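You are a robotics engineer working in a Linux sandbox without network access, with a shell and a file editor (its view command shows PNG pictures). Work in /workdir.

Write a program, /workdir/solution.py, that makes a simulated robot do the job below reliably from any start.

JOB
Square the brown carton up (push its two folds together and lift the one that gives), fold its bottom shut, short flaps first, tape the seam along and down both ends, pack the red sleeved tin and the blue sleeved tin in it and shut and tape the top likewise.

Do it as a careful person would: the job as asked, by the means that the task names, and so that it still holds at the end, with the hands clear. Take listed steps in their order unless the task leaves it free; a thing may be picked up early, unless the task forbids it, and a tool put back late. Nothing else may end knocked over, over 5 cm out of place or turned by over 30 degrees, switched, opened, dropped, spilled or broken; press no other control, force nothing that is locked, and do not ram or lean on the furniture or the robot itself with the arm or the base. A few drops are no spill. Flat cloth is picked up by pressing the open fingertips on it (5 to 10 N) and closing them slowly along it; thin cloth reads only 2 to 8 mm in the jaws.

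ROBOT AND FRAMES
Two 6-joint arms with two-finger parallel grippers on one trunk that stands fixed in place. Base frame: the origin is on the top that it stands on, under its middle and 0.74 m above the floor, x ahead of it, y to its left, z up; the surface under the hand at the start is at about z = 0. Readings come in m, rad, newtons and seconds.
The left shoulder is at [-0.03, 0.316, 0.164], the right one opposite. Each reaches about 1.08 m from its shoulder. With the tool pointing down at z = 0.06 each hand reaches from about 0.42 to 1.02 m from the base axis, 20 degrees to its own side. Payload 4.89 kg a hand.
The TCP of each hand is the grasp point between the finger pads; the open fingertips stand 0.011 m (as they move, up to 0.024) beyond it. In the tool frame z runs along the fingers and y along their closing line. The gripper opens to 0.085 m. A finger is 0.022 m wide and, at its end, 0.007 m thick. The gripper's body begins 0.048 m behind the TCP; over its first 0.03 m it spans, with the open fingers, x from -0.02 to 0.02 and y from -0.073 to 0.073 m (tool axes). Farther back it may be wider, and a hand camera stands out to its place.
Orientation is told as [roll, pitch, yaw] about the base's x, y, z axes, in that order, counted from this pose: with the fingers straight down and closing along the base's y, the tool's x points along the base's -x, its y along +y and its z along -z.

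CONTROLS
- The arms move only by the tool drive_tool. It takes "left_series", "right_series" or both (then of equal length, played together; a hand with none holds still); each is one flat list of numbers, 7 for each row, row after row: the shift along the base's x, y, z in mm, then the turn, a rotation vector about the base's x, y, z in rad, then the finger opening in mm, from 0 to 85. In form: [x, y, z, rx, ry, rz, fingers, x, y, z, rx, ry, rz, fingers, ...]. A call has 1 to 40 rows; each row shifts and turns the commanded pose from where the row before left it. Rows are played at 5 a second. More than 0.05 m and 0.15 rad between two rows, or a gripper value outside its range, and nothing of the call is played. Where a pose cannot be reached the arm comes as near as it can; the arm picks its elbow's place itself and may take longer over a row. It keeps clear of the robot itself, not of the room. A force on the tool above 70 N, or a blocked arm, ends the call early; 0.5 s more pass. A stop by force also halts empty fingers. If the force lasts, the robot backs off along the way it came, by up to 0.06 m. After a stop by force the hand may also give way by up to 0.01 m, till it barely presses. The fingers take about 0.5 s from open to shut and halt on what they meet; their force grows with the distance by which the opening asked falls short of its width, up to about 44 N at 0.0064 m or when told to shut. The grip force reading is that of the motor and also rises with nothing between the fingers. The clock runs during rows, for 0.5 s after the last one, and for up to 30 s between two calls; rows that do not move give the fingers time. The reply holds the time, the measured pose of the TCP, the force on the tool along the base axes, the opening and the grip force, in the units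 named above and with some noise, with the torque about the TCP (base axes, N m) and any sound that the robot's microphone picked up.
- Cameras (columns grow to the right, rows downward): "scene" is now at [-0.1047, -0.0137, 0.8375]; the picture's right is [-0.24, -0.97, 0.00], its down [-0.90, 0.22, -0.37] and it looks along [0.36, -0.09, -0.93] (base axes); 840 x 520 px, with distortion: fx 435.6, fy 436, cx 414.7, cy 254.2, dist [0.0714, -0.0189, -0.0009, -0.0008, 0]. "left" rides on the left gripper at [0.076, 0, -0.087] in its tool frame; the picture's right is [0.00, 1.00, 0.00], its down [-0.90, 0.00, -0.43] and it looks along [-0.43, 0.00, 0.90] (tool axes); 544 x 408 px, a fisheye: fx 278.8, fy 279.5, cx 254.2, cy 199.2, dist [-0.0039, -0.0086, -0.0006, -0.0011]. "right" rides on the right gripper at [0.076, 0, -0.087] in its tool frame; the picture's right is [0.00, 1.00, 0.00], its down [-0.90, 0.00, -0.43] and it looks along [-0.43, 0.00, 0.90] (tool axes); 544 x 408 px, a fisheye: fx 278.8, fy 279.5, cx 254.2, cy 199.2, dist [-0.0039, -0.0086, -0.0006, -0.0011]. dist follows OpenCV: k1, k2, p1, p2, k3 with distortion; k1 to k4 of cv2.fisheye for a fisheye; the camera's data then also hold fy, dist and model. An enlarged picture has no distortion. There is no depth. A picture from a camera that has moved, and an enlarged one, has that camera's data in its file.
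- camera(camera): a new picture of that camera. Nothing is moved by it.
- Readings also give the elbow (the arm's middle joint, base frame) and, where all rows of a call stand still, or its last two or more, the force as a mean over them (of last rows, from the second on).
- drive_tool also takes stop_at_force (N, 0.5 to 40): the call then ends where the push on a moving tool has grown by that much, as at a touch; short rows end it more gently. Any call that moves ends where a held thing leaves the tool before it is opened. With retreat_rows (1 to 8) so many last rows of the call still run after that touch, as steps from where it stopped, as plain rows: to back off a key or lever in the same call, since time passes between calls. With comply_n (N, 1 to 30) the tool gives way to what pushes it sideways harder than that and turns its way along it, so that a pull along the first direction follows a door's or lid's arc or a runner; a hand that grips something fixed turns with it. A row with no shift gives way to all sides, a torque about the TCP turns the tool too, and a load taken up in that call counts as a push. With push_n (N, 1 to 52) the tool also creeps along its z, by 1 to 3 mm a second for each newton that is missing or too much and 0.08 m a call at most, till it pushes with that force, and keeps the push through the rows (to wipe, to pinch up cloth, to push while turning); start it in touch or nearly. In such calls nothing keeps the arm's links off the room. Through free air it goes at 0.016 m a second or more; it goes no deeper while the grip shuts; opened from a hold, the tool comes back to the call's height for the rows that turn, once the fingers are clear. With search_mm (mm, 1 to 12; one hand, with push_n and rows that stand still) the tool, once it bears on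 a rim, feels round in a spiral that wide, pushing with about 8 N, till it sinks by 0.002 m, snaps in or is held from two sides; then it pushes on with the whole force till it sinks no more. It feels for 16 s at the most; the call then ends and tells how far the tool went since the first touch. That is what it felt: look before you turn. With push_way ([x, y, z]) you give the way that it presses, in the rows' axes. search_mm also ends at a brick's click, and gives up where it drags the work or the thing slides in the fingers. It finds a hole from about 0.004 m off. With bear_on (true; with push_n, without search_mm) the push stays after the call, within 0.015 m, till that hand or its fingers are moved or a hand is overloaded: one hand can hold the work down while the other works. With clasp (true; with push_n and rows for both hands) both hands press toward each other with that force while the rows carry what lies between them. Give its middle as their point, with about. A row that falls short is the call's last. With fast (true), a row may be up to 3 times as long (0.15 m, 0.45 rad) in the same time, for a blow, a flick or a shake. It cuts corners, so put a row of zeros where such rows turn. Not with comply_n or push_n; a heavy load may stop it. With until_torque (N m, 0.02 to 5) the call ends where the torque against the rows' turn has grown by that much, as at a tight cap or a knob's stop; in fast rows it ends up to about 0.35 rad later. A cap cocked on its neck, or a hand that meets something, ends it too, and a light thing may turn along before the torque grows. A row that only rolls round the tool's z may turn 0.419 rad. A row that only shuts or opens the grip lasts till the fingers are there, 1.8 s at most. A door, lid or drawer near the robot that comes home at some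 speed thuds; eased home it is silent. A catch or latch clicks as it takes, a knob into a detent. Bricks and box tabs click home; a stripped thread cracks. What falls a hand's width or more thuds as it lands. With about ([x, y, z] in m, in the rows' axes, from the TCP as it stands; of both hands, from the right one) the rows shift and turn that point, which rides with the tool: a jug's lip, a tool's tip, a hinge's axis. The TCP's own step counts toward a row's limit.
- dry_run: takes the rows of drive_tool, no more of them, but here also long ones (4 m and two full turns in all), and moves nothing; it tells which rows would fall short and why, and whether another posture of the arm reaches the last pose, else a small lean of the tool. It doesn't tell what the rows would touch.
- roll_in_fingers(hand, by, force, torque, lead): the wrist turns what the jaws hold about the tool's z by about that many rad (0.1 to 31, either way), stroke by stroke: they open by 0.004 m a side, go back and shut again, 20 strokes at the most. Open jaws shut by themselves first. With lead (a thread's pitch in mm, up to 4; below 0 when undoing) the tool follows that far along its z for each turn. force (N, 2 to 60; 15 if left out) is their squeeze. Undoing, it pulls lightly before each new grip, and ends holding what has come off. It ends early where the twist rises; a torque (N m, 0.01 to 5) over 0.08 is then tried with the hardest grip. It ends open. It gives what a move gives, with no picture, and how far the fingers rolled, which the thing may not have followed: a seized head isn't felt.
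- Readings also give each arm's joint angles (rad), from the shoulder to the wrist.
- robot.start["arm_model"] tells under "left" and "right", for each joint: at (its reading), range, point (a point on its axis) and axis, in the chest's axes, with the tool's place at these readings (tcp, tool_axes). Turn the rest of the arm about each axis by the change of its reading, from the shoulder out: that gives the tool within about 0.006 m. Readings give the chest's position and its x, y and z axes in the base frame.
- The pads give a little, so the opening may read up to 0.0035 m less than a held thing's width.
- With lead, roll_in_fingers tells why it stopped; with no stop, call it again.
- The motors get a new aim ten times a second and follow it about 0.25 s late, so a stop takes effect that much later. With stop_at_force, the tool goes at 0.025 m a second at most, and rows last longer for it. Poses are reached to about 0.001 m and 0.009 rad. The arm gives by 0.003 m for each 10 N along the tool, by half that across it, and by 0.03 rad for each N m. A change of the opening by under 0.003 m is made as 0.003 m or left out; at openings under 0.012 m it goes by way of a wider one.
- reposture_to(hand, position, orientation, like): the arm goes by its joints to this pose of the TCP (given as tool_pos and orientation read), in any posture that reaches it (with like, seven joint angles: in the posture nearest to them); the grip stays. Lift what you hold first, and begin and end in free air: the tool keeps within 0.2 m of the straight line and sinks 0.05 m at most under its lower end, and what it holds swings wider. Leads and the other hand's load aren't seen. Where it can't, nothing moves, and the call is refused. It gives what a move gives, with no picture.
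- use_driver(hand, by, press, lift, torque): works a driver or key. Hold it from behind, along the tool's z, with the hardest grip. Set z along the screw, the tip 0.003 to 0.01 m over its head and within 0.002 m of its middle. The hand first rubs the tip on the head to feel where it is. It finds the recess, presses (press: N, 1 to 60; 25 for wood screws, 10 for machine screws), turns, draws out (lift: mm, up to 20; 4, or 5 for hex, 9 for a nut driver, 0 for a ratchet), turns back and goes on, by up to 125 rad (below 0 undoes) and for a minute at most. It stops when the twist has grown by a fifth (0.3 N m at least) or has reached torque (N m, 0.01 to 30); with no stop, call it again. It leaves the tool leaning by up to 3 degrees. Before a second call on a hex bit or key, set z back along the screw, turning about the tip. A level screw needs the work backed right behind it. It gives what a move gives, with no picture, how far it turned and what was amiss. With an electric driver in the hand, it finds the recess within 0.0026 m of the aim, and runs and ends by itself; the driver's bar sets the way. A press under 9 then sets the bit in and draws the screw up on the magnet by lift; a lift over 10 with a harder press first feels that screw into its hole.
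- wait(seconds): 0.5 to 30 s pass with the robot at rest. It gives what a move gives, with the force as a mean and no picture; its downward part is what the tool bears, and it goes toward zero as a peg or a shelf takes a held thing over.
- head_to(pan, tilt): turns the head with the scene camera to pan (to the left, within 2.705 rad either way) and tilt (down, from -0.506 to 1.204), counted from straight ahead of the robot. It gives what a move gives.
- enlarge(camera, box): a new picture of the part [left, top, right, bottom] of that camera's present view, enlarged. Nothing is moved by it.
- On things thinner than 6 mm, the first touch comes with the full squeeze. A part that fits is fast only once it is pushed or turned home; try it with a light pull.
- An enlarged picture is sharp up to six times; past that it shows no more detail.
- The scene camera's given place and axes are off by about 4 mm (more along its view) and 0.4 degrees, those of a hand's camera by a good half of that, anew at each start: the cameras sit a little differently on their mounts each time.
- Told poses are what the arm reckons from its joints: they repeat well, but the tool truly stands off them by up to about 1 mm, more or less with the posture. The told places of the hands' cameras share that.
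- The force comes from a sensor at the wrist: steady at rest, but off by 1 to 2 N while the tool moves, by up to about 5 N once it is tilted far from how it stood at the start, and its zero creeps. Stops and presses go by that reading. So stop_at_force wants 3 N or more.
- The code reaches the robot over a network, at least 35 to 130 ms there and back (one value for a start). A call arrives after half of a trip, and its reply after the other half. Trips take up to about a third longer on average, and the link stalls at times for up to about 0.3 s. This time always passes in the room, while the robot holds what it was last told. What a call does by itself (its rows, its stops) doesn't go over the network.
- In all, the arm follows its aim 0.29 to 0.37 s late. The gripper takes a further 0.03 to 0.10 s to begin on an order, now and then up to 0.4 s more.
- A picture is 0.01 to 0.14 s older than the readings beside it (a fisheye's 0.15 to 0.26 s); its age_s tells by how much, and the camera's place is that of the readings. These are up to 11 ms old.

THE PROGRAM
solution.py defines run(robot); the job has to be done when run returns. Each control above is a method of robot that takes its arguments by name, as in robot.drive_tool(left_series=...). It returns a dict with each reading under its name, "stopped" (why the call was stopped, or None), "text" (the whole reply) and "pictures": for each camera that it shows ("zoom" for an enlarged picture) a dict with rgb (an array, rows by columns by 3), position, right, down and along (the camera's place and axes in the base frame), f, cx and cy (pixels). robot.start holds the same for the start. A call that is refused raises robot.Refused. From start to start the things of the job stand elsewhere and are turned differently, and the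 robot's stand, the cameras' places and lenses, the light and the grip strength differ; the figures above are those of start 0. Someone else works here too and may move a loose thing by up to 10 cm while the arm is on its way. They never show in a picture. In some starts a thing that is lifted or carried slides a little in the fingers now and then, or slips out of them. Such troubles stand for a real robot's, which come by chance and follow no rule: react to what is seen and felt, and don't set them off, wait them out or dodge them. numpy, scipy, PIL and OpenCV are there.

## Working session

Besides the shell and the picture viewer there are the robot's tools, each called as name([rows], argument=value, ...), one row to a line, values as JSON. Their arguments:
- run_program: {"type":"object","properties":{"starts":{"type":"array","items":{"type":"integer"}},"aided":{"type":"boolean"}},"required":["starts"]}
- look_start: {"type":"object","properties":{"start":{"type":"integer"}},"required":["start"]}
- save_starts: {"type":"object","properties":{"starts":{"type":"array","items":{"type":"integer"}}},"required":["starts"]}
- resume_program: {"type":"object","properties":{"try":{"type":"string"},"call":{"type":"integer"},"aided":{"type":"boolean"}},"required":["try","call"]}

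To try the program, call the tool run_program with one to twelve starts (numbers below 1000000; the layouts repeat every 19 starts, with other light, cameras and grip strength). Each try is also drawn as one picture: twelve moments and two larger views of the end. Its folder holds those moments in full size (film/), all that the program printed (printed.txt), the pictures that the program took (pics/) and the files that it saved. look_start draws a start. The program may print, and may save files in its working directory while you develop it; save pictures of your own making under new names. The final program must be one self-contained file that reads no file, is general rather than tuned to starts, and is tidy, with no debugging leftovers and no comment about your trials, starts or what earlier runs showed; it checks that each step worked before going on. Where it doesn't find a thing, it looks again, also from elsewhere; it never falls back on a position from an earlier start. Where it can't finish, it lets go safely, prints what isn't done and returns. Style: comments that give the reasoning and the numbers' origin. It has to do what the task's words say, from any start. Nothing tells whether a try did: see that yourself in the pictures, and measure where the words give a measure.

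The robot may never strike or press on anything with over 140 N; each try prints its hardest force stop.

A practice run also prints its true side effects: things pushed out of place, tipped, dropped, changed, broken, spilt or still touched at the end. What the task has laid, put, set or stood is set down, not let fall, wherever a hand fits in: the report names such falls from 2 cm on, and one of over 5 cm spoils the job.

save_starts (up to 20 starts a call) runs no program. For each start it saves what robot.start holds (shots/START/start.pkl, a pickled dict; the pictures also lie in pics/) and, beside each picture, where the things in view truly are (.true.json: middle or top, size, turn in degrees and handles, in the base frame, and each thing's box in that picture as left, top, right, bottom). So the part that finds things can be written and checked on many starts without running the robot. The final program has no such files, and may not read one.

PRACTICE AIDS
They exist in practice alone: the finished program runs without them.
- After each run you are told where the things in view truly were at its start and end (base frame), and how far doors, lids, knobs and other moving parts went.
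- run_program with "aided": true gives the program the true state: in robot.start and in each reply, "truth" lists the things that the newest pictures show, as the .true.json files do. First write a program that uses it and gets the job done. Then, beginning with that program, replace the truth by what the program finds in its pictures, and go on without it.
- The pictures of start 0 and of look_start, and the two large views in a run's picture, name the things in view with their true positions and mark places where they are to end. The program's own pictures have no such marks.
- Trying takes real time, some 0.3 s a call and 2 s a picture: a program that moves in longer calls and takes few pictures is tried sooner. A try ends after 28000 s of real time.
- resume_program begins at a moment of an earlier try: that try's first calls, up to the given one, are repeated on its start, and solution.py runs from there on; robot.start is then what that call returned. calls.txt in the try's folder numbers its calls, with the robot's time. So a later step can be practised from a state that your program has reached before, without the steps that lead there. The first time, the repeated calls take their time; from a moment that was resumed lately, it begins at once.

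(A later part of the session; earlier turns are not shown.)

```bash
cd /workdir && cat src/b_arm.py
```

```text
# ------------------------------------------------------------------------------------------- arms

SHUT, OPEN = 0.0, 0.085
NO_LOAD = np.zeros((0, 4))
TOOL_DOWN = np.diag([-1.0, 1.0, -1.0])   # the tool's axes where roll, pitch and yaw read zero

# The right arm's lengths and ranges, as in the robot's arm_model; the left one is its mirror image.
SHOULDER = np.array([0.06, -0.42, 0.164])
UPPER_ARM, FOREARM, SIDE_STEP, WRIST, HAND = 0.425, 0.392, 0.134, 0.1, 0.242
JOINT_LOW = np.array([-2.967, -1.658, 0.035, -1.152, 0.25, -3.054])   # 5th: off the wrist's singularity
JOINT_HIGH = np.array([2.967, 1.955, 2.862, 4.765, 2.89, 3.054])
FOLDED_BACK = np.array([0.1, -0.8, 1.9, 1.6, 2.1, 0.0])   # out of the scene camera's view of the table

# An arm as capsules: base, shoulder, upper arm, elbow, forearm, three wrist parts, the gripper's
# links, its fingertips, the camera and the block opposite it. Against the room each is a row of balls.
RADII = np.array([0.06, 0.06, 0.05, 0.055, 0.038, 0.04, 0.04, 0.04, 0.024, 0.012, 0.02, 0.026])
LINKS, FINGERS = 8, 9
BALL_COUNTS = [2, 2, 8, 3, 9, 4, 4, 4, 5, 4, 2, 1]
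BALL_PART = np.repeat(np.arange(len(RADII)), BALL_COUNTS)
BALL_SHARE = np.concatenate([np.linspace(0, 1, count) for count in BALL_COUNTS])[:, None]
# Parts that can meet, with the gap at which the controller starts to hold them apart.
PAIR_A, PAIR_B, PAIR_GAP = map(np.array, zip(
    *[(a, b, 0.038 if a < LINKS else 0.032 if a == LINKS else 0.022) for a in range(5, 12) for b in range(3)],
    *[(a, b, 0.03) for a in range(7, 12) for b in (3, 4)], (4, 0, 0.03), (4, 1, 0.03)))
PADDING = np.where(BALL_PART < LINKS, 0.018, 0.0025)   # against the other arm; the grippers may come nearer
# The head's post, its foot and its bracket, as capsules.
POST_FROM = np.array([[0, 0, 0.1], [0, 0, 0], [0.05, 0, 0.09]])
POST_TO = np.array([[-0.12, 0, 0.8], [0, 0, 0.05], [-0.06, 0, 0.09]])
POST_RADII = np.array([0.03, 0.055, 0.03])
MOUNTS = [(pose(foot * (X + Y)), np.array([half, half, height]))   # where the post and the arms stand on the table
          for foot, half, height in ((0 * Z, 0.05, 0.02), (SHOULDER, 0.085, 0.06), (SHOULDER * [1, -1, 1], 0.085, 0.06))]


def fingertip(rotation, opening, towards):
    """In the tool frame, the point of the fingertips that lies farthest in a direction."""
    reach = np.interp(opening, [0, 0.03, 0.05, 0.07, 0.085], [0.024, 0.0236, 0.0215, 0.017, 0.011])
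    corners = np.array([[x, side * (opening / 2 + y), reach]
                        for x in (-0.011, 0.011) for y in (0, 0.007) for side in (1, -1)])
    along = corners @ rotation.T @ towards
    return corners[along > along.max() - 1e-4].mean(0)


def touching(point, rotation, opening, towards):
    """The tool pose whose fingertips, pushing in a direction, just touch a point."""
    return placed(fingertip(rotation, opening, towards), point, rotation)


def leaning(away, lean, camera):
    """A hand that comes from above, its wrist leant in the direction `away`, its camera on one side."""
    return axes(-Z * cos(lean) - away * sin(lean), camera)


class Arm:
    """One arm: its geometry, its last readings and what it was last told."""

    def __init__(self, side):
        self.side = side
        self.mirror = np.diag([1, -1 if side == "left" else 1, 1, 1.0])
        self.aim = None             # the commanded pose; rows are steps from it
        self.opening = OPEN
        self.load = NO_LOAD         # what the hand holds, as balls in the tool frame
        self.upright = 0 * Z        # which way is up for that, in the tool frame

    def read(self, reply):
        def reading(name):
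            return np.array(reply[f"{self.side}_{name}"])

        self.tool = pose(reading("tool_pos"), Rotation.from_euler("xyz", reading("orientation")).as_matrix() @ TOOL_DOWN)
        self.joints = np.delete(reading("joint angles"), 2)   # the third of the seven is a dummy
        self.force, self.torque, self.width = reading("wrist_force"), reading("wrist_torque"), reading("grip_width")

    def solve(self, tools):
        """Joint angles for tool poses (elbow up, wrist unflipped), and which of the poses are in reach."""
        tools = self.mirror @ tools @ self.mirror
        x, z = tools[..., :3, 0], tools[..., :3, 2]
        wrist = tools[..., :3, 3] - HAND * z - SHOULDER
        radius = norm(wrist[..., :2])
        pan = wrapped(np.arctan2(wrist[..., 1], wrist[..., 0]) - np.arcsin(np.minimum(SIDE_STEP / radius, 1)), 2 * np.pi)
        ahead = np.stack([np.cos(pan), np.sin(pan), 0 * pan], -1)
        bend = np.arccos(np.clip(dot(z, np.cross(Z, ahead)), -1, 1))
        pitch = np.arctan2(-dot(z, ahead), -z[..., 2])
        link = ahead * np.cos(pitch)[..., None] - Z * np.sin(pitch)[..., None]
        out, up = dot(wrist - WRIST * link, ahead), (wrist - WRIST * link)[..., 2]
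        cosine = (out ** 2 + up ** 2 - UPPER_ARM ** 2 - FOREARM ** 2) / (2 * UPPER_ARM * FOREARM)
        elbow = np.arccos(np.clip(cosine, -1, 1))
        lift = np.arctan2(out, up) - np.arctan2(FOREARM * np.sin(elbow), UPPER_ARM + FOREARM * np.cos(elbow))
        middle = (JOINT_LOW[3] + JOINT_HIGH[3]) / 2
        nod = middle + wrapped(lift + elbow - pitch - middle, 2 * np.pi)
        roll = np.arctan2(dot(np.cross(x, link), z), -dot(link, x))
        return np.stack([pan, lift, elbow, nod, bend, roll], -1), (radius > SIDE_STEP) & (np.abs(cosine) < 1)

    def shape(self, joints, opening=OPEN):
        """The tool poses at these joint angles, and both ends of each capsule."""
        pan, lift, elbow, nod, bend, roll = (joints[..., k, None] for k in range(6))
        ahead = X * np.cos(pan) + Y * np.sin(pan)
        aside = np.cross(Z, ahead)
        upper = Z * np.cos(lift) + ahead * np.sin(lift)
        fore = Z * np.cos(lift + elbow) + ahead * np.sin(lift + elbow)
        pitch = lift + elbow - nod
        link = ahead * np.cos(pitch) - Z * np.sin(pitch)
        z = aside * np.cos(bend) - (Z * np.cos(pitch) + ahead * np.sin(pitch)) * np.sin(bend)
        x = -link * np.cos(roll) - np.cross(z, link) * np.sin(roll)
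        base = SHOULDER + 0 * ahead
        knee = base + 0.007 * aside + UPPER_ARM * upper
        first = knee + FOREARM * fore
        second = first + (SIDE_STEP - 0.007) * aside
        third = second + WRIST * link
        tools = np.zeros(joints.shape[:-1] + (4, 4))
        tools[..., :3, :], tools[..., 3, 3] = np.stack([x, np.cross(z, x), z, third + HAND * z], -1), 1
        tip = opening / 2 + 0.003
        capsules = [(base - 0.1 * Z, base + 0.02 * Z), (base + 0.038 * aside, base + 0.158 * aside),
                    (base + 0.138 * aside, base + 0.138 * aside + 0.4 * upper),
                    (knee + 0.02 * aside, knee + 0.14 * aside), (knee + 0.01 * fore, knee + 0.39 * fore),
                    (first - 0.02 * aside, first + 0.12 * aside), (second - 0.01 * link, second + 0.11 * link),
                    (third - 0.02 * z, third + 0.11 * z)]
        capsules += [(apply(tools, a), apply(tools, b)) for a, b in (
            ([0, -0.05, -0.05], [0, 0.05, -0.05]), ([0, -tip, 0.002], [0, tip, 0.002]),
            ([0.05, 0, -0.112], [0.083, 0, -0.1]), ([-0.04, 0, -0.103], [-0.04, 0, -0.103]))]
        starts, ends = (np.stack(points, -2) @ self.mirror[:3, :3] for points in zip(*capsules))
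        return self.mirror @ tools @ self.mirror, starts, ends

    def body(self, joints, opening, load):
        """The arm with its load as balls, and its room from its own parts, the post and its joints' ends."""
        tools, a, b = self.shape(joints, opening)
        own = segment_distance(a[..., PAIR_A, :], b[..., PAIR_A, :], a[..., PAIR_B, :], b[..., PAIR_B, :])
        own = (own - RADII[PAIR_A] - RADII[PAIR_B] - PAIR_GAP).min(-1)
        centres = np.concatenate([a[..., BALL_PART, :] * (1 - BALL_SHARE) + b[..., BALL_PART, :] * BALL_SHARE,
                                  apply(tools, load[:, :3])], -2)
        radii = np.concatenate([RADII[BALL_PART], load[:, 3]]) + 0 * centres[..., 0]
        post = segment_distance(centres[..., None, :], centres[..., None, :], POST_FROM, POST_TO) - POST_RADII
        held = centres[..., len(BALL_PART):, None, :]   # the controller does not keep this off the arm's first links
        links = segment_distance(held, held, a[..., None, :3, :], b[..., None, :3, :]) - RADII[:3] - load[:, 3:] - 0.01
        limits = np.minimum(joints - JOINT_LOW, JOINT_HIGH - joints).min(-1) * 0.2   # 0.05 rad counts as 1 cm
        # The arm's own shape is known better than the room's, so a third of the room will do there.
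        room = np.min([3 * own, limits, (post.min(-1) - radii).min(-1), links.min((-1, -2), initial=1)], 0)
        return np.concatenate([centres, radii[..., None]], -1), room

    def balls(self):
        return self.body(self.joints, self.width, self.load)[0]


def room_between(balls, others):
    """For each set of one arm's balls, its room from the other arm's. Balls beyond the arm's own are its load."""
    return ball_distance(*(part + np.pad(PADDING, (0, part.shape[-2] - len(PADDING)), "edge")[:, None] * [0, 0, 0, 1] for part in (balls, others)))


class Move:
    """One way to do something with one hand: the tool's poses, and whatever names that way."""

    def __init__(self, poses, way=None):
        self.poses, self.way = list(poses), way
        self.arm = self.opening = self.balls = self.room = None   # known once it has been rated
        self.moved = NO_LOAD   # the balls of a thing that it moves along


MAP_LOW, MAP_STEP, MAP_SHAPE = np.array([-0.2, -1.2]), 0.005, (190, 380)   # the table map's corner, cell, x by y
CLUTTER_HEIGHT = 0.035   # of trays and the like on the bench; moves keep more room over them where they can
LOOSE_HEIGHT = 0.06      # the tins and the gun are no taller
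ENOUGH, PLENTY = 0.012, 0.02   # room with which to stop searching, and beyond which a move gets no better


def map_value(table_map, points):
    cell = np.clip(np.rint((points[..., :2] - MAP_LOW) / MAP_STEP).astype(int), 0, np.array(MAP_SHAPE) - 1)
    return table_map[cell[..., 0], cell[..., 1]]


def map_of(balls):
    """Each map cell's distance from where these balls come low enough to meet a thing on the table; below 0 there."""
    taken = np.zeros(MAP_SHAPE, np.uint8)
    for x, y, z, radius in balls[balls[:, 2] - balls[:, 3] < LOOSE_HEIGHT]:
        across = max(0.012, np.sqrt(radius ** 2 - max(z - LOOSE_HEIGHT, 0) ** 2))
        cv2.circle(taken, np.rint(([x, y] - MAP_LOW) / MAP_STEP).astype(int)[::-1].tolist(), round(across / MAP_STEP), 1, -1)
    taken = cv2.morphologyEx(taken, cv2.MORPH_CLOSE, np.ones((7, 7)))   # the balls sample the moves with gaps
    return (distance_transform_edt(taken == 0) - distance_transform_edt(taken)) * MAP_STEP


class Cell:
    """Both arms in their room: chooses among moves, finds ways and drives."""

    def __init__(self, robot):
        self.robot = robot
        self.left, self.right = self.arms = Arm("left"), Arm("right")
        self.blocks = {"mounts": MOUNTS}      # by name, lists of (pose, half sizes) to keep clear of
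        self.clutter = np.zeros(MAP_SHAPE)    # each map cell's distance from anything but bare table
        self.heard = ""
        self.note(robot.start)
        for arm in self.arms:
            arm.aim = arm.tool

    def note(self, reply):
        for arm in self.arms:
            arm.read(reply)
        self.heard += str(reply.get("heard") or "")

    def other(self, arm):
        return self.right if arm is self.left else self.left

    def room_at(self, balls, skip=()):
        """Each ball's room from the clutter and from all blocks but those named."""
        centres = balls[..., :3]
        room = np.hypot(map_value(self.clutter, centres), np.maximum(centres[..., 2] - CLUTTER_HEIGHT, 0))
        for name, blocks in self.blocks.items():
            for block in () if name in skip else blocks:
                room = np.minimum(room, block_distance(centres, *block))
        return room - balls[..., 3]

    def arm_room(self, arm, joints, opening, load, work=None):
        """An arm's balls and least room at these joint angles; its gripper and load may touch `work`."""
        balls, own = arm.body(joints, opening, load)
        part = np.concatenate([BALL_PART, np.full(len(load), FINGERS)])
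        room = self.room_at(balls, [work])
        room = np.where(part == FINGERS, room + 0.01, np.minimum(room, balls[..., 2] - balls[..., 3] + 0.01))
        for block in self.blocks.get(work, ()):   # the work's place is known well, so less room will do
            near = block_distance(balls[..., :3], *block) - balls[..., 3] + 0.01
            room = np.where((part == LINKS) | (part == FINGERS), room, np.minimum(room, near))
        return balls, np.minimum(own, room[..., part > 0].min(-1))   # the base cannot give way

    def rate(self, arm, moves, opening, load=NO_LOAD, work=None, beside=None):
        """Note each move's least room and the arm's balls along it, and return the rooms.

        `beside` are the other arm's balls meanwhile; without them it counts as folded back.
        """
        if not moves:
            return np.zeros(0)
        joints, reached = arm.solve(np.array([move.poses for move in moves]))
        balls, room = self.arm_room(arm, joints, opening, load, work)
        smooth = np.abs(np.diff(joints, axis=1)).max((1, 2), initial=0) < 2.5   # no joint has to go round
        room = np.where(reached.all(1) & smooth, room.min(1), -1)
        beside = self.other(arm).body(FOLDED_BACK, OPEN, NO_LOAD)[0] if beside is None else beside
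        if len(beside) and (room > 0).any():
            room[room > 0] = np.minimum(room[room > 0], room_between(balls[room > 0], beside))
        for move, move.balls, move.room in zip(moves, balls, room):
            move.arm, move.opening = arm, opening
        return room

    @staticmethod
    def merit(room):
        """Room counts up to PLENTY; earlier moves in a list are liked a little better."""
        return np.where(room > 0, np.minimum(room, PLENTY) - np.linspace(0, 0.006, len(room)), -np.inf)

    def choose(self, arm, moves, opening, load=NO_LOAD, work=None, beside=None):
        """The roomiest of the moves."""
        room = self.rate(arm, moves, opening, load, work, beside)
        if not (room > 0).any():
            raise Trouble(f"the {arm.side} arm has no room to work on the {work}")
        return moves[self.merit(room).argmax()]

    def choose_arm(self, arms, moves, opening, work):
        """The roomiest of the moves, made by whichever of these arms has more room for it."""
        arm = max(arms, key=lambda arm: self.merit(self.rate(arm, moves, opening, work=work)).max(initial=-1))
        return self.choose(arm, moves, opening, work=work)

    def choose_pair(self, left_moves, left_opening, right_moves, right_opening, work):
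        """The roomiest pair of moves for both hands at once."""
        left_merit = self.merit(self.rate(self.left, left_moves, left_opening, work=work, beside=NO_LOAD))
        right_room = self.rate(self.right, right_moves, right_opening, work=work, beside=NO_LOAD)
        rights = [move for move in right_moves if move.room > 0]
        best, pair = -np.inf, None
        for k in np.argsort(-left_merit)[:12] if rights else ():
            room = np.minimum(right_room[right_room > 0], left_moves[k].room)
            room = np.minimum(room, room_between(np.array([move.balls for move in rights]), left_moves[k].balls))
            merit = self.merit(room) - 0.006 * k / len(left_moves)
            if merit.max() > best:
                best, pair, least = merit.max(), (left_moves[k], rights[merit.argmax()]), room[merit.argmax()]
        if pair is None:
            raise Trouble(f"the arms have no room to work on the {work} together")
        pair[0].room = pair[1].room = least
        return pair

    def drive(self, paths, step=0.045, swing=0.14, guard=None, settle=False):
        """Take hands through lists of poses in step, at most `step` m and `swing` rad a row.

        With `guard` (N) an unexpected touch ends the move. `settle` ends it with still rows, so
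        that the force is read as a mean.
        """
        rows = {arm: [arm.aim] for arm in paths}
        for k in range(max(map(len, paths.values()))):
            goals = {arm: path[min(k, len(path) - 1)] for arm, path in paths.items()}
            count = int(max((apart(rows[arm][-1], goal) / np.array([step, swing])).max()
                            for arm, goal in goals.items()) - 1e-6) + 1
            for arm, goal in goals.items():
                rows[arm] += [blend(rows[arm][-1], goal, (n + 1) / count) for n in range(count)]
        series = {}
        for arm, poses in rows.items():
            poses += poses[-1:] * 3 * settle
            series[arm] = np.array([[*(b[:3, 3] - a[:3, 3]) * 1000, *twist(a, b), arm.opening * 1000]
                                    for a, b in zip(poses, poses[1:])])
        for first in range(0, max(map(len, series.values())), 40):
            call = {f"{arm.side}_series": part[first:first + 40].ravel().tolist() for arm, part in series.items()}
            reply = self.robot.drive_tool(**call, **({"stop_at_force": guard} if guard else {}))
            self.note(reply)
            for arm, poses in rows.items():
                arm.aim = poses[min(first + 40, len(poses) - 1)]
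                short, cut_off = apart(arm.aim, arm.tool)[0], f"{arm.side} hand out of reach" in reply["text"]
                if reply["stopped"] or cut_off:
                    arm.aim = arm.tool   # after either, the controller goes on from where the tool is
                if short > (0.004 if cut_off else 0.02) and not reply["stopped"]:
                    raise Trouble(f"the {arm.side} arm fell short")
            if any(f"{arm.side} hand): the held thing left" in str(reply["stopped"]) and not len(arm.load) for arm in paths):
                # Card that both fingers only pushed on can count as held; that is no reason to stop.
                row = first + int(re.search(r"row (\d+)", reply["stopped"])[1])
                return self.drive({arm: poses[row:] for arm, poses in rows.items()}, step, swing, guard, settle)
            if reply["stopped"]:
                raise Trouble(f"a move was stopped ({reply['stopped']})")

    def grip(self, arm, opening):
        arm.opening = opening
        self.drive({arm: [arm.aim]}, settle=True)

    def wait(self, seconds):
        self.note(self.robot.wait(seconds=seconds))

    def press(self, arm, direction, force, give, unloaded):
        """Creep until the tool pushes with `force` N; it yields by `give` m per N; `unloaded` reads as none."""
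        for _ in range(8):
            missing = force - (unloaded - arm.force) @ direction
            if abs(missing) < 0.3 + 0.11 * force:
                return
            self.drive({arm: [pose(direction * np.clip(missing * give, -0.006, 0.006)) @ arm.aim]}, 0.003, settle=True)
        raise Trouble(f"the {arm.side} hand found nothing to press on")

    def lower(self, arm, goal, guard, early=0.015):
        """Go down to a pose, or to a touch up to `early` short of it: what a hand holds may have slid."""
        try:
            self.drive({arm: [goal]}, 0.005, guard=guard)
        except Trouble:
            if apart(arm.tool, goal)[0] > early:
                raise

    def withdraw(self):
        """Take the hands off whatever they are at: steep or loaded ones straight up, others back along themselves."""
        paths = {}
        for arm in self.arms:
            way = Z if len(arm.load) or arm.tool[2, 2] < -cos(20) else -arm.tool[:3, 2]
            moves = [Move([pose(way * distance) @ arm.aim]) for distance in (0, 0.04, 0.08, 0.14, 0.2)]
            paths[arm] = moves[np.minimum(self.rate(arm, moves, arm.width, arm.load, beside=NO_LOAD), PLENTY).argmax()].poses
        with suppress(Trouble):   # what counts is that the way on is found from wherever they get to
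            self.drive(paths, 0.015)

    def way_to(self, arm, goal, opening):
        """Tool poses that take an arm through free air to the joint angles `goal`."""
        other = self.other(arm).balls()

        def clearance(joints):
            balls, room = self.arm_room(arm, joints, max(opening, arm.width), arm.load)
            # A wrist over its own base would leave the first joint's angle open for the controller.
            reach = (UPPER_ARM * np.sin(joints[:, 1]) + FOREARM * np.sin(joints[:, 1] + joints[:, 2])
                     + WRIST * np.cos(joints[:, 1] + joints[:, 2] - joints[:, 3]))
            # In a weak grip the gun swings round once it is 15 degrees past lying on edge; that counts as the margin.
            level = 0.044 + 0.1 * arm.shape(joints)[0][:, 2, :3] @ arm.upright
            return np.min([room, room_between(balls, other), reach - 0.05, level], 0)

        if clearance(goal[None])[0] < -0.012:
            raise Trouble(f"the {arm.side} arm's goal is not free")
        corners = find_path(clearance, arm.joints, goal, np.full(6, 0.7), 0.018)
        poses = [arm.tool]
        for a, b in zip(corners, corners[1:]):
            fine = arm.shape(np.linspace(a, b, int(np.abs(b - a).max() / 0.01) + 2))[0]
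            for this, following in zip(fine, fine[1:]):
                if (apart(poses[-1], following) > np.array([0.044, 0.135])).any():
                    poses.append(this)
            poses += [fine[-1]] * 2   # a still row keeps the arm from cutting the corner
        return poses[1:]

    def travel(self, arm, goal, opening=None, staying=None):
        """Go through free air to a tool pose. The other arm makes way first, unless it is staying."""
        if staying is None:
            self.fold_back(self.other(arm))
        arm.opening = arm.opening if opening is None else opening
        poses = self.way_to(arm, arm.solve(goal)[0], arm.opening)
        # Counting the rows from where the tool is, rather than from its aim, cancels the arm's sag.
        arm.aim = arm.tool
        self.drive({arm: poses[:-1] + [goal]})
        arm.aim = arm.tool

    def begin(self, *moves, staying=None):
        """Bring the hands to the first poses of their moves."""
        for move in moves:
            self.travel(move.arm, move.poses[0], move.opening, staying)
            staying = move.arm

    def play(self, moves, first, last, *pace, **options):
        """Drive the poses from `first` up to `last` of one move, or of two together."""
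        self.drive({move.arm: move.poses[first:last] for move in moves}, *pace, **options)

    def fold_back(self, *arms):
        """Take arms out of the way and out of the scene camera's view."""
        for arm in sorted(arms, key=lambda arm: -arm.tool[2, 3]):
            if np.abs(arm.joints - FOLDED_BACK)[:5].max() > 0.1:
                # The hand is rolled so that its load hangs lowest, where the weight does not twist it in the fingers.
                goals = FOLDED_BACK + sweep(-2.8, 2.8, 0.2)[:, None] * np.eye(6)[5] if len(arm.load) else FOLDED_BACK[None]
                poses = self.way_to(arm, goals[apply(arm.shape(goals)[0], arm.load[:, :3])[..., 2].sum(-1).argmin()], arm.opening)
                arm.aim = arm.tool
                self.drive({arm: poses})
```

```bash
cd /workdir && sed -n 1,560p src/e_job.py
```

```text
# ------------------------------------------------------------------------------------------ plans

def tin_grip(lean, camera, at=0):
    """The tool in a tin's frame: across it and leant along it. The pads bear on its rim alone, so they reach well below that."""
    return pose([at, 0, 2 * TIN[2] - 0.01], leaning(X, lean, camera * X))


def gun_grip(lean, camera, at):
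    """The tool in the gun's frame: across the handle, leant towards the nose."""
    return pose([at, HANDLE_LINE, 0.032], leaning(X, lean, camera * X))


# The gun's handle lies too near the right arm's base for an upright hand, so that hand leans over the
# roll, the farther back the more it leans. For taping the left hand comes from behind the handle.
TAPING_GRIP = gun_grip(-44, 1, -0.05)
GUN_GRIPS = [gun_grip(lean, camera, at) for lean, at in ((22, -0.054), (30, -0.058), (12, -0.05), (0, -0.045), (40, -0.07), (-22, -0.05))
             for camera in (1, -1)] + [TAPING_GRIP]
GUN_SPOTS = np.array([on_table(*spot) for spot in product(sweep(0.17, 0.44, 0.015), sweep(-0.52, -0.19, 0.015), range(110, 300, 10))])
PACKING_GRIPS = [tin_grip(10 * end, end, -0.015 * end) for end in (1, -1)]   # one grip, from either end
TIN_GRIPS = [tin_grip(lean, camera, 0.025 * lean / 45) for lean in (0, 15, -15, 30, -30, 45, -45) for camera in (1, -1)]
HIGH_GRIPS = [raised(grip, 0.014) for grip in TIN_GRIPS]   # for a tin that has fallen among other things
JAWS = {"gun": 0.05, **{name: OPEN for name in TINS}}   # the opening with which the hand comes
APPROACH = 0.08   # a grip is lined up from this far back, where the hand's camera sees the thing whole

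LEG = 0.05        # how far the tape goes down each end wall, as the leaflet draws it
START_TILT, END_TILT, CUT_TILT = 5, 50, 36


def reaching(place, grip):
    """The tool lined up before a grip, at it, and lifted."""
    return [drawn_back(place @ grip, APPROACH), place @ grip, raised(place @ grip, 0.05)]


def gun_pose(along, height, tilt):
    """In the box's ground frame, the gun with its roller's middle there, its handle tilted ahead of upright."""
    nose, roll_side = -Z * cos(tilt) - X * sin(tilt), Z * sin(tilt) - X * cos(tilt)
    return placed(ROLLER, np.array([along, 0, height]), np.column_stack([nose, roll_side, np.cross(nose, roll_side)]))


def taping_outline(box, grip):
    """The tool's main poses in taping: five while a hand holds ahead of it, then five with that hand behind."""
    top = box.top()
    wall, over = OUTER[0] + ROLLER_RADIUS, top + ROLLER_RADIUS
    return [box.ground() @ gun_pose(*where) @ grip for where in (
        (-wall - 0.03, top - LEG, START_TILT), (-wall, top - LEG, START_TILT), (-wall, top - 0.03, START_TILT),
        (-wall, over, START_TILT), (-0.07, over, START_TILT + 5), (0.06, over, 40), (wall, over, END_TILT),
        (wall, top - LEG, END_TILT), (wall, top - LEG, CUT_TILT), (wall + 0.03, top - LEG, CUT_TILT))]


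def fold_edge(flat, lean, side, along, height):
    """A half open hand beside a fold, touching it with the fingertips' inner edges only.

    Flat finger faces would pinch both layers of card and lock the fold.
    """
    rotation = leaning(side * X, lean, side * X)
    return flat @ touching(np.array([along, 0, height]), rotation, 0.05, -side * X)


def fixed_fold_hand(flat, gap, height=0.004, lean=10):
    return fold_edge(flat, lean, -1, FIXED_FOLD - gap, height)


def giving_fold_hand(flat, angle, gap, lift):
    """The hand at the fold that gives, when the narrow wall under it stands at this angle."""
    return fold_edge(flat, 15, 1, INNER[0] + 2 * INNER[1] * cos(angle) + gap, CARD + 2 * INNER[1] * sin(angle) + lift)


def lying_box(flat):
    return Box(flat @ pose(0 * Z, turn(X, -90)))


def flap_hand(ground, hinge, outward, rotation, angle, radius=0.055):
    """Shut fingertips on the outside of a flap that is folded in by this angle."""
    push = -outward * cos(angle) - Z * sin(angle)
    point = hinge + (Z * cos(angle) - outward * sin(angle)) * radius - push * CARD
    return ground @ touching(point, rotation, SHUT, push)


def corner_grips(*ends):
    """In a long flap's frame, pinches on its corners, leant so far that the gripper's links stay beyond the box's end."""
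    return [pose([end * (INNER[0] - 0.012), CARD / 2, 0.05], leaning(end * X, lean, camera * X))
            for end, lean, camera in product(ends, (62, 55, 70), (1, -1))]


def least_room(*moves):
    return min(move.room for move in moves)


def is_at(place, site):
    """Near enough for the moves that were planned for a site to have room still."""
    return is_near(place, site, 0.008, 3.5)


def shift_to(box, axis, goal):
    """The shift over the table (x, y, yaw) that lines a box's own axis up with that of a pose."""
    return np.array([*(goal - box.frame)[:2, 3], wrapped(heading(goal[:3, :3] @ axis) - heading(box.frame[:3, :3] @ axis), 180)])


def half_way(box, site):
    return pose((site - box.frame)[:3, 3] / 2) @ box.frame


def upside_down(site, shut=()):
    return Box(site @ pose(0 * Z, turn(X, 180)), shut)


def swept(*moves):
    """All balls of the arms and of what they move, along these moves."""
    return np.vstack([part.reshape(-1, 4) for move in moves for part in (move.balls, move.moved)])


def clear_of(reserved, name, places):
    """For each place, how far a loose thing there is from the reserved balls, which have 1 cm to spare."""
    return (map_value(map_of(reserved), apply(places, BALLS[name][:, :3])) - BALLS[name][:, 3]).min(-1) + 0.01


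class Planner:
    """Chooses places on the table and the hands' moves. Nothing here moves the robot."""

    def __init__(self, cell):
        self.cell = cell
        self.left, self.right = cell.arms

    @contextmanager
    def supposing(self, without=(), **blocks):
        """For a while, reckon with these blocks too, and without those named."""
        kept = self.cell.blocks
        self.cell.blocks = {name: part for name, part in {**kept, **blocks}.items() if name not in without}
        try:
            yield
        finally:
            self.cell.blocks = kept

    def floor_room(self, frames, balls, skip=()):
        """For each pose, the least room of these balls, laid out from it."""
        return self.cell.room_at(laid_out(frames, balls), skip).min(-1)

    def moving(self, move, frames, balls, name):
        """Count the room of the thing that a move takes through these poses toward the move's room."""
        room = self.floor_room(frames, balls, [name])
        move.moved, move.room = laid_out(frames, balls), min(move.room, room[np.argmax(room > 0):].min())   # it may start in touch
        if move.room <= 0 or room.min() < min(room[0] - 0.003, 0):
            raise Trouble(f"no room to move the {name}")

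    @staticmethod
    def best(candidates, moves_of, what, count=25):
        """The first candidate whose moves have room enough, else the roomiest of the first so many; and its moves."""
        found = []
        for candidate in candidates[:count]:
            with suppress(Trouble):
                found.append((candidate, moves_of(candidate)))
                if least_room(*found[-1][1]) > ENOUGH:
                    break
        if not found:
            raise Trouble(f"no room {what}")
        return max(found, key=lambda result: least_room(*result[1]))

    # ---- places

    def carrying(self, arms, name, place, grips, spots):
        """The move that takes a loose thing to one of the spots by one of the grips, earlier ones by preference."""
        return self.cell.choose_arm(arms, [Move(reaching(place, grip) + reaching(spot, grip), (spot, grip)) for spot in spots for grip in grips], JAWS[name], name)

    def handling(self, arm, name, spots, grip):
        """For each spot, an arm's room to take a loose thing from there, or to set it down."""
        poses = np.array(spots)[:, None] @ reaching(np.eye(4), grip)
        room = arm.solve(poses)[1].all(1) * 1.0
        for part, load in (poses[:, 2:], load_of(name, grip)), (poses[:, :2], NO_LOAD):
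            room[room > 0] = np.minimum(room[room > 0], self.cell.rate(arm, list(map(Move, part[room > 0])), JAWS[name], load, name))
        return room

    def parking(self, name, spots, grips, reserved):
        """Those spots for a loose thing from which the left hand can take it, the best first, and their rooms.

        The thing had better be clear of the `reserved` balls, though the arms may find other moves.
        """
        room = self.floor_room(spots, BALLS[name], [name])
        spots, room = spots[room > 0.008], room[room > 0.008]
        clear = clear_of(reserved, name, spots)
        merit = np.minimum(room, PLENTY) + np.minimum(clear, PLENTY) - np.linspace(0, 0.006, len(spots))
        order = np.argsort(-merit)[:5000]
        handy = np.max([self.handling(self.left, name, spots[order], grip) for grip in grips], 0)
        ranks = [k for k in np.argsort(-merit[order] - 2 * np.minimum(handy, PLENTY)) if handy[k] > 0.004]
        return spots[order][ranks], np.minimum(handy, np.minimum(room, clear)[order])[ranks]

    def tin_spots(self, name, place, site, reserved):
        """Where a tin can wait until it is packed; none if it can stay."""
        spots = [on_table(*spot) for spot in product(sweep(-0.04, 0.56, 0.012), sweep(-0.2, 0.35, 0.012), (0, 45, 90, 135))]
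        spots.sort(key=lambda spot: norm(spot[:3, 3] - place[:3, 3]))
        with self.supposing(without=["carton"], box=Box(site, (-1,)).solid()):
            if any(self.parking(name, place[None], PACKING_GRIPS, reserved)[1] > ENOUGH):
                return []
            spots = self.parking(name, np.array(spots), PACKING_GRIPS, reserved)[0]
        if not len(spots):
            raise Trouble(f"no free spot for the {name}")
        return [spot @ on_table(0, 0, yaw) for spot in spots[:12] for yaw in (0, 180)]

    def handing_over(self, place, home, arm, reserved):
        """An arm's move that lays the gun where the left hand can take it for taping, and the right one to take it home."""
        spots, rooms = self.parking("gun", GUN_SPOTS, [TAPING_GRIP], reserved)
        spots, rooms = spots[rooms > 0][:120], rooms[rooms > 0][:120]
        there, back = ([Move(reaching(end, grip) + reaching(spot, grip), (spot, grip)) for spot in spots for grip in GUN_GRIPS] for end in (place, home))
        rooms = np.minimum(rooms, self.cell.rate(self.right, back, JAWS["gun"], work="gun").reshape(-1, len(GUN_GRIPS)).max(1))
        rooms = np.minimum(np.repeat(rooms, len(GUN_GRIPS)), self.cell.rate(arm, there, JAWS["gun"], work="gun"))
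        if not (rooms > 0).any():
            raise Trouble("no spot to pass the gun from hand to hand")
        move = there[self.cell.merit(rooms).argmax()]
        move.room, move.moved = rooms[there.index(move)], laid_out(move.way[0], GUN_BALLS)
        return move

    def fetching(self, place, home, reserved):
        """The same by either arm, and if it can be to a spot clear of the reserved balls, where the gun may stay."""
        ways = list(product((self.right, self.left), (reserved, NO_LOAD)))
        return self.best(ways, lambda way: [self.handing_over(place, home, *way)], "to fetch the gun")[1][0]

    def taping_site(self, gun):
        """Where the box is to stand, and all moves made there.

        The seam has to lie about diagonal, so that the left arm has the gun at its own side.
        """
        sites = np.array([on_table(*site) for site in product(sweep(0.26, 0.365, 0.015), sweep(-0.2, 0.01, 0.015), (45, 35, 55))])
        free = self.floor_room(sites, footprint(-0.125, 0.125, OUTER[1]))
        sites, free = sites[free > 0.01], free[free > 0.01]
        moves = [Move(taping_outline(upside_down(site), TAPING_GRIP) + taping_outline(Box(site, (-1,)), TAPING_GRIP)) for site in sites]
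        with self.supposing(without=["gun"]):
            room = np.minimum(self.cell.rate(self.left, moves, HANDLE_WIDTH, load_of("gun", TAPING_GRIP)), free)
        cost = [0.03 * norm((table_place(site) - [0.29, 0, 45]) * [1, 0.7, 0.003]) for site in sites]
        order = np.argsort(cost - np.minimum(room, PLENTY))

        def moves_of(site):
            with self.supposing(box=upside_down(site).roofed()):
                return [*self.closing(upside_down(site)), *self.closing(Box(site, (-1,))), self.handing_over(gun, gun, self.right, NO_LOAD)]

        return self.best(sites[order[room[order] > 0]], moves_of, "to tape the box", 50)

    def turning_site(self, site):
        """Where the box is to be turned over and which way round, and the moves from the taping site and back."""
        places = [on_table(*place) for place in product(sweep(0.21, 0.33, 0.03), sweep(-0.2, 0.04, 0.04), (25, 5))]
        places = sorted(np.array(places)[self.floor_room(places, footprint(-0.14, 0.14, OUTER[1])) > 0.015], key=lambda place: apart(place, site)[0])

        def moves_of(candidate):
            place, sense = candidate
            first = self.rolling(upside_down(place, (-1,)), Y, sense, place)
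            second = self.rolling(Box(first[0].way, (-1,)), Y, sense, place)
            return [*first, *second, *self.rolling(upside_down(site, (-1,)), Y, 0, place), self.steering(Box(second[0].way, (-1,)), site)]

        return self.best(list(product([site, *places], (1, -1))), moves_of, "to turn the box over", 150)

    def squaring_sites(self):
        sites = [on_table(*site) for site in product(sweep(0.18, 0.33, 0.015), sweep(-0.24, 0.14, 0.02), (-90, -83, -76, -68, -60, -100))]
        return np.array(sites)[self.floor_room(sites, CARTON_POINTS, ["mounts"]) > 0.005]

    def squaring_site(self, flat, taping_site, others=()):
        """Whether the flat carton is to stay or lie at another site, how far it is to slide as it opens, and the moves up to the taping site."""
        candidates = list(product([flat, *others], (0, 0.04, -0.04, 0.08, -0.08, -0.12)))
        pairs = [self.squaring(*candidate) for candidate in candidates]
        with self.supposing(carton=[(np.array([giving.way for _, giving in pairs]), UPPER_WALL)]):
            room = np.min([self.cell.rate(arm, moves, 0.05, work="carton") for arm, moves in zip(self.cell.arms, zip(*pairs))], 0)
        ends = np.array([site @ pose(X * slide) for site, slide in candidates])
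        leaning_over = footprint(FIXED_FOLD - CLUTTER_HEIGHT, INNER[0], FLAT_HALF_WIDTH)   # what it covers when it is folded past square
        room = np.min([room, self.floor_room(ends, leaning_over, ["mounts", "carton"]),
                       self.floor_room([site for site, _ in candidates], CARTON_POINTS, ["mounts", "carton"]) + 0.003], 0)
        # Best of all it stays where it is, and ends near the taping site.
        cost = [0.3 * norm(end[:3, 3] - taping_site[:3, 3]) + 0.1 * abs(slide) + 0.04 * (site is not flat)
                + 0.1 * norm(site[:3, 3] - flat[:3, 3]) for end, (site, slide) in zip(ends, candidates)]
        order = np.argsort(cost - 6 * np.minimum(room, PLENTY))

        def moves_of(k):
            box = lying_box(ends[k])
< truncated lines 270-322 >
...rners, way = self.floor_way(flat, site, lambda places: self.floor_room(places, CARTON_POINTS, ["carton", "mounts"])), [flat]
        for a, b in zip(corners, corners[1:]):
            # The fingertips turn it only while it also slides, by 0.4 m a radian; in a tight turn they go round in circles.
            circles = max(0, int(np.ceil((0.4 * np.radians(abs(b - a)[2]) - norm((b - a)[:2])) / (2 * np.pi * 0.01))))
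            for share in np.linspace(0, 1, max(5, 6 * circles)):
                angle = 360 * circles * share
                way.append(on_table(*a + (b - a) * share + 0.01 * (circles > 0) * (X * cos(angle) + Y * sin(angle))))
        way.append(site)

        holds = [touching(np.array([at, 0, 0.011]), leaning(X, lean, camera * X), OPEN, -Z)
                 for at in (0.04, 0, 0.09) for lean in (0, -15, 15, -30, 30) for camera in (1, -1)]
        return self.drawing("carton", way, holds, OPEN)

    def freeing(self, name, place, grips):
        """One hand's move that slides a cornered thing under its shut fingertips to where one of the grips has room."""
        steps = [(far * cos(angle), far * sin(angle), 0) for far in (0.05, 0.08, 0.12, 0.18) for angle in range(0, 360, 30)]
        top = np.array([*BLOCKS[name][0][0][:2], LOOSE_HEIGHT])   # of the gun, that is its roll's hub
        holds = [touching(top, turn(Z, yaw) @ leaning(X, lean, camera * X), SHUT, -Z)
                 for lean in (15, 30, 45) for yaw in range(0, 360, 45) for camera in (1, -1)]

        def moves_of(goal):
            way = [blend(place, goal, share) for share in sweep(0, 1, 0.125)]
            taking, move = self.carrying(self.cell.arms, name, goal, grips, [goal]), self.drawing(name, way, holds, SHUT)
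            self.moving(move, way, BALLS[name], name)
            return move, taking

        goals = shifted(place, np.array(steps))
        return self.best(goals[self.floor_room(goals, BALLS[name], [name]) > 0.005], moves_of, f"to get at the {name}", 48)[1][0]

    def drawing(self, name, way, holds, opening):
        """The move that presses on a thing by one of the holds and takes it along a way."""
        moves = [Move([raised(way[0] @ hold, 0.06), *[place @ hold for place in way], raised(way[-1] @ hold, 0.06)], way[-1]) for hold in holds]
        return self.cell.choose_arm(self.cell.arms, moves, opening, name)

    def rolling(self, box, axis, sense, goal):
        """Both hands' moves that roll the clasped box a quarter turn about its own x or y axis.

        One hand's two fingertips turn it, the other's shut tips are the pivot. `sense` is 1, -1, or 0
        for no roll; meanwhile that axis goes over the table to line up with that of the pose `goal`.
        """
        # A box that is only shifted can be taken higher up, by steeper hands.
        middle, cones = (box.frame[:3, 3], (56, 48, 64)) if sense else (box.frame[:3, 3] + Z * 0.025, (64, 72, 78))
        half, about = OUTER @ axis, box.frame[:3, :3] @ axis
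        leftward = about * np.sign(about[1])
        # The box is lifted, turned and set down. It may lag behind the hand, so it never sinks while it turns.
        shares = np.array([0, *sweep(0, 1, 1 / 12), 1])
        unrolled = shifted(box.frame, shares[:, None] * shift_to(box, axis, goal))
        frames = np.array([frame @ pose(0 * Z, turn(axis, 90 * sense * share)) for frame, share in zip(unrolled, shares)])
        frames[:, 2, 3] -= [box.lowest(frame) for frame in frames]
        frames[1:-1, 2, 3] = np.maximum.accumulate(frames[1:-1, 2, 3]) + 0.012
        unrolled[:, 2, 3] = frames[:, 2, 3]

        def clasping(outward, cone, swing, opening):
            rotation = axes(-outward * cos(cone) - turn(leftward, swing) @ Z * sin(cone), outward)
            tool = touching(middle + outward * (half - 0.002), rotation, opening, -outward)   # 2 mm each make 5 N
            steps = (frames if opening else unrolled) @ inverse(box.frame)
            near, far = ([raised(step @ pose(outward * gap) @ tool, lift) for step in steps[[0, -1]]] for gap, lift in ((0.02, 0), (0.04, 0.02)))
            return Move([far[0], near[0], *steps @ tool, near[1], far[1]], frames[-1])

        pairs = []
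        for turner in self.cell.arms:
            choices = []
            for arm, outward in ((self.left, leftward), (self.right, -leftward)):
                if arm is turner:   # it swings through a quarter turn, so it starts 45 degrees back
                    opening, swings = 0.06, np.array([0, 15, -15, 30, -30]) - 45 * sense * np.sign(about[1])
                else:
                    opening, swings = SHUT, (0, 25, -25, 50, -50)
                choices += [[clasping(outward, cone, swing, opening) for cone in cones for swing in swings], opening]
            with self.supposing(box=carried(box.solid(), frames[np.pad(range(len(frames)), 2, "edge")] @ inverse(box.frame))), suppress(Trouble):
                pairs.append(self.cell.choose_pair(*choices, "box"))
        if not pairs:
            raise Trouble("the arms have no room to roll the box")
        pair = pairs[self.cell.merit(np.array([least_room(*pair) for pair in pairs])).argmax()]
        self.moving(pair[0], frames, box.points(), "box")
        return pair

    def steering(self, box, site):
        """One hand's move that slides the standing box to a site, holding it by an upper long flap."""
        ground, grips, folded = box.ground(), [], max(box.folded[2:]) > 20
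        way, opening = [blend(ground, site, share) for share in sweep(0, 1, 0.25)], 0.03 if folded else 0.04
        rim = [pose([0, CARD / 2, FLAP - 0.012], leaning(X, lean, camera * X)) for lean in (0, 15, -15, 30, -30) for camera in (1, -1)]
        for crease, angle in map(box.long_flap, (1, -1)):
            grips += [inverse(ground) @ crease @ pose(0 * Z, turn(X, angle)) @ grip for grip in (corner_grips(1, -1) if folded else rim)]

        def moves_of(arm):
            moves = [Move([drawn_back(ground @ grip, 0.06), *[place @ grip for place in way], drawn_back(site @ grip, 0.06)]) for grip in grips]
            return [self.cell.choose(arm, moves, opening, work="box")]

        with self.supposing(box=carried(box.blocks(), [ground, *way, site] @ inverse(ground))):
            move, = self.best(self.cell.arms, moves_of, "to take the box by a flap")[1]
        self.moving(move, way, footprint(-OUTER[0], OUTER[0], OUTER[1]), "box")
        return move

    def spreading(self, box):
        """Both hands' moves that bend a long flap outward each, from inside."""
        def moves(outward):
            found = []
            for lean, aside, camera in product((20, 10, 30), (0, 15, -15), (outward, -outward)):
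                rotation = turn(Y, aside) @ leaning(outward, lean, camera)
                inside, out = (box.ground() @ touching(outward * far + Z * (box.top() + 0.05), rotation, SHUT, outward) for far in (0.05, 0.096))
                found.append(Move([raised(inside, 0.06), inside, out, inside, raised(inside, 0.06)]))
            return found

        with self.supposing(box=box.walls()):
            return self.cell.choose_pair(moves(Y), SHUT, moves(-Y), SHUT, "box")

    def short_folding(self, box):
        """Both hands' moves that fold a short flap each, so that their pushes cancel."""
        ground, top = box.ground(), box.top()

        def moves(outward):
            hinge, found = outward * INNER[0] + Z * (top - 2 * CARD), []
            for lean, aside, camera in product((20, 10, 30), (0, 10, -10), (1, -1)):
                rotation = turn(X, aside) @ leaning(outward, lean, camera * outward)
                poses = [flap_hand(ground, hinge, outward, rotation, angle) for angle in (-20, *sweep(0, 120, 10), 90, 50)]
                found.append(Move([raised(poses[0], 0.05), *poses, raised(poses[-1], 0.06)]))
            return found

        with self.supposing(box=box.body(*[([0, side * INNER[1], top], [INNER[0], CARD, FLAP]) for side in (1, -1)])):
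            return self.cell.choose_pair(moves(X), SHUT, moves(-X), SHUT, "box")

    def long_folding(self, box):
        """The moves that turn one long flap by its corner, hold the short ones down meanwhile, and shut each long one."""
        ground, top = box.ground(), box.top()

        def shutting(outward):
            hinge, found = outward * INNER[1] + Z * (top - CARD), []
            for lean, aside, camera in product((35, 25, 45), (0, 20, -20), (outward, -outward, X, -X)):
                rotation = turn(Y, aside) @ leaning(outward, lean, camera)
                poses = [flap_hand(ground, hinge, outward, rotation, angle) for angle in (-20, *sweep(-5, 93, 10), 60, 30)]
                found.append(Move([pose(ground[:3, :3] @ outward * 0.03 + Z * 0.03) @ poses[0], *poses, raised(poses[-1], 0.06)]))
            return found

        (crease, folded), pinches = box.long_flap(1), []
        for grip in corner_grips(1):
            poses = [crease @ pose(0 * Z, turn(X, angle)) @ grip for angle in (*np.linspace(folded, 48, 7), 32, 18)]
            pinches.append(Move([drawn_back(poses[0], 0.06), *poses, drawn_back(poses[-1], 0.06)]))
        holds = [ground @ touching(np.array([0, -0.03, top - 2 * CARD]), leaning(-Y, lean, camera * Y), OPEN, -Z)
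                 for lean, camera in product((0, 5), (-1, 1))]
        with self.supposing(box=box.body(*[([0, side * INNER[1], top], [INNER[0], CARD, FLAP]) for side in (1, -1)])):
            pinch, hold = self.cell.choose_pair(pinches, 0.03, [Move([raised(hold, 0.11), hold]) for hold in holds], OPEN, "box")
        with self.supposing(box=box.body()):
            right = self.cell.choose(self.right, shutting(-Y), SHUT, work="box", beside=pinch.balls[-4:])
            return pinch, hold, right, self.cell.choose(self.left, shutting(Y), SHUT, work="box", beside=right.balls[-4:])

    def taping(self, box, grip=TAPING_GRIP):
        """The outline of the left hand's move with the gun, and the right hand's holds ahead of it and behind it."""
        def holds(places, yaws):
            """The open hand across the seam, a fingertip on each long flap."""
            tools = [box.ground() @ touching(np.array([at, 0, box.top()]), turn(Z, yaw) @ leaning(X, lean, camera * X), 0.065, -Z)
                     for at, yaw, lean, camera in product(places, yaws, (40, 25, 55, 10), (1, -1))]
            return [Move([raised(tool, 0.07), tool]) for tool in tools]

        with self.supposing(without=["gun"], box=box.body()):
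            taper = self.cell.choose(self.left, [Move(taping_outline(box, grip))], HANDLE_WIDTH, load_of("gun", grip), "box")
            ahead = self.cell.choose(self.right, holds((0.05, 0.07, 0.03), (-20, -35, 0, -50)), 0.065, work="box", beside=taper.balls[:5])
            behind = self.cell.choose(self.right, holds((-0.075, -0.06), (180, 165, 195, 150, 210)), 0.065, work="box", beside=taper.balls[5:])
        return taper, ahead, behind

    def peeking(self, box):
        """A move of the left hand to where its camera sees the box's far end wall."""
        moves = [Move([box.ground() @ pose([out, 0, box.top() + up], leaning(X, lean, camera * X))])
                 for out, up, lean, camera in product((0.19, 0.16), (0.04, 0.08), (45, 30, 15), (1, -1))]
        return self.cell.choose(self.left, moves, self.left.opening)

    def packing(self, box, corner):
        """The left hand's move that lays a tin lengthwise in one of two opposite corners, and then pushes it to the wall.

        The knuckles have only 7 mm to either side in the box (14 mm with shut fingers), so the hand goes
        in along its middle and then swings about them. Two fingers do not fit beside two tins, so the
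        tins lie staggered and are held near their outer ends.
        """
        ground = box.ground() @ on_table(0, 0, 90 + 90 * corner)
        tool, rim = pose(Z * 2 * CARD) @ PACKING_GRIPS[0], box.top() - CARD + FLAP
        knuckles = drawn_back(tool, 0.095)[:3, 3]
        poses = [ground @ pose([-out, aside, height]) @ placed(knuckles, knuckles, turn(X, swing)) @ tool for out, aside, swing, height in (
            (0.02, 0, 0, rim + 0.03), (0.02, 0, 0, 0.074), (0.035, 0.003, 11, 0.062), (0.035, 0.003, 11, 0.003),
            (0.02, -0.007, -12, 0.074), (0.02, -0.007, -12, 0.014), (0.02, 0.001, 5, 0.014))]
        with self.supposing(box=box.walls()):
            return self.cell.choose(self.left, [Move(poses)], 2 * TIN[1], work="box")


# -------------------------------------------------------------------------------------------- job

TRIES = 6   # for each action of a step


class Job:
    """The steps of the job, and where the things are believed to be."""

    def __init__(self, robot):
        self.cell = Cell(robot)
        self.eyes, self.plan = Eyes(self.cell), Planner(self.cell)
        self.left, self.right = self.cell.arms
        self.places = {}       # of the things that lie on the table
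        self.parked = {}       # where the tins are out of the way
        self.held = {}         # for a hand's side: the name of what it holds, its grip, and where that lay
        self.packed = set()
        self.box = None        # once the carton has been opened
        self.shapes = []       # what else may have become of the box since it was last seen
        self.squaring_site = self.rolling_site = self.taping_site = self.turning_site = self.sense = None
        self.reserved = {}     # for each loose thing, the balls of the planned moves that it had better be clear of
        self.homes = {}        # where each lay when it was first taken
        self.shoved = False
        self.flaps_clear = {}  # for each end of the box, where that is known better than by sight

    # ---- keeping track

    def set_place(self, name, place):
        self.places[name] = place
        self.cell.blocks[name] = blocks_of(name, place)

    def forget(self, name):
        self.places.pop(name, None)
        self.cell.blocks.pop(name, None)

    def set_box(self, box, *shapes):
        self.box, self.shapes = box, list(shapes)
        self.cell.blocks["box"] = box.blocks() if box else []

    @staticmethod
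    def holds(arm, name):
        return WIDTHS[name][0] < arm.width < WIDTHS[name][1]

    def home(self, name):
        return self.homes.get(name, self.places[name])

    def missing(self):
        return [name for name in BALLS if name not in self.places and name not in self.packed]

    def look_around(self):
        """Take the arms out of the way and see where everything is now."""
        if set(self.missing()) & set(TINS) and self.box and self.box.upper_end == 1:
            self.cell.travel(self.left, self.plan.packing(self.box, 1).poses[0], OPEN)
            self.packed |= self.eyes.tins_in(self.box, self.left)
        picture = self.eyes.look()
        if self.box and "carton" in self.places:   # has it opened?
            box, score = find_box(picture, [self.box, *self.shapes], self.cell.clutter)
            if score > BOX_FOUND + 0.05 and box.angle > 15:
```

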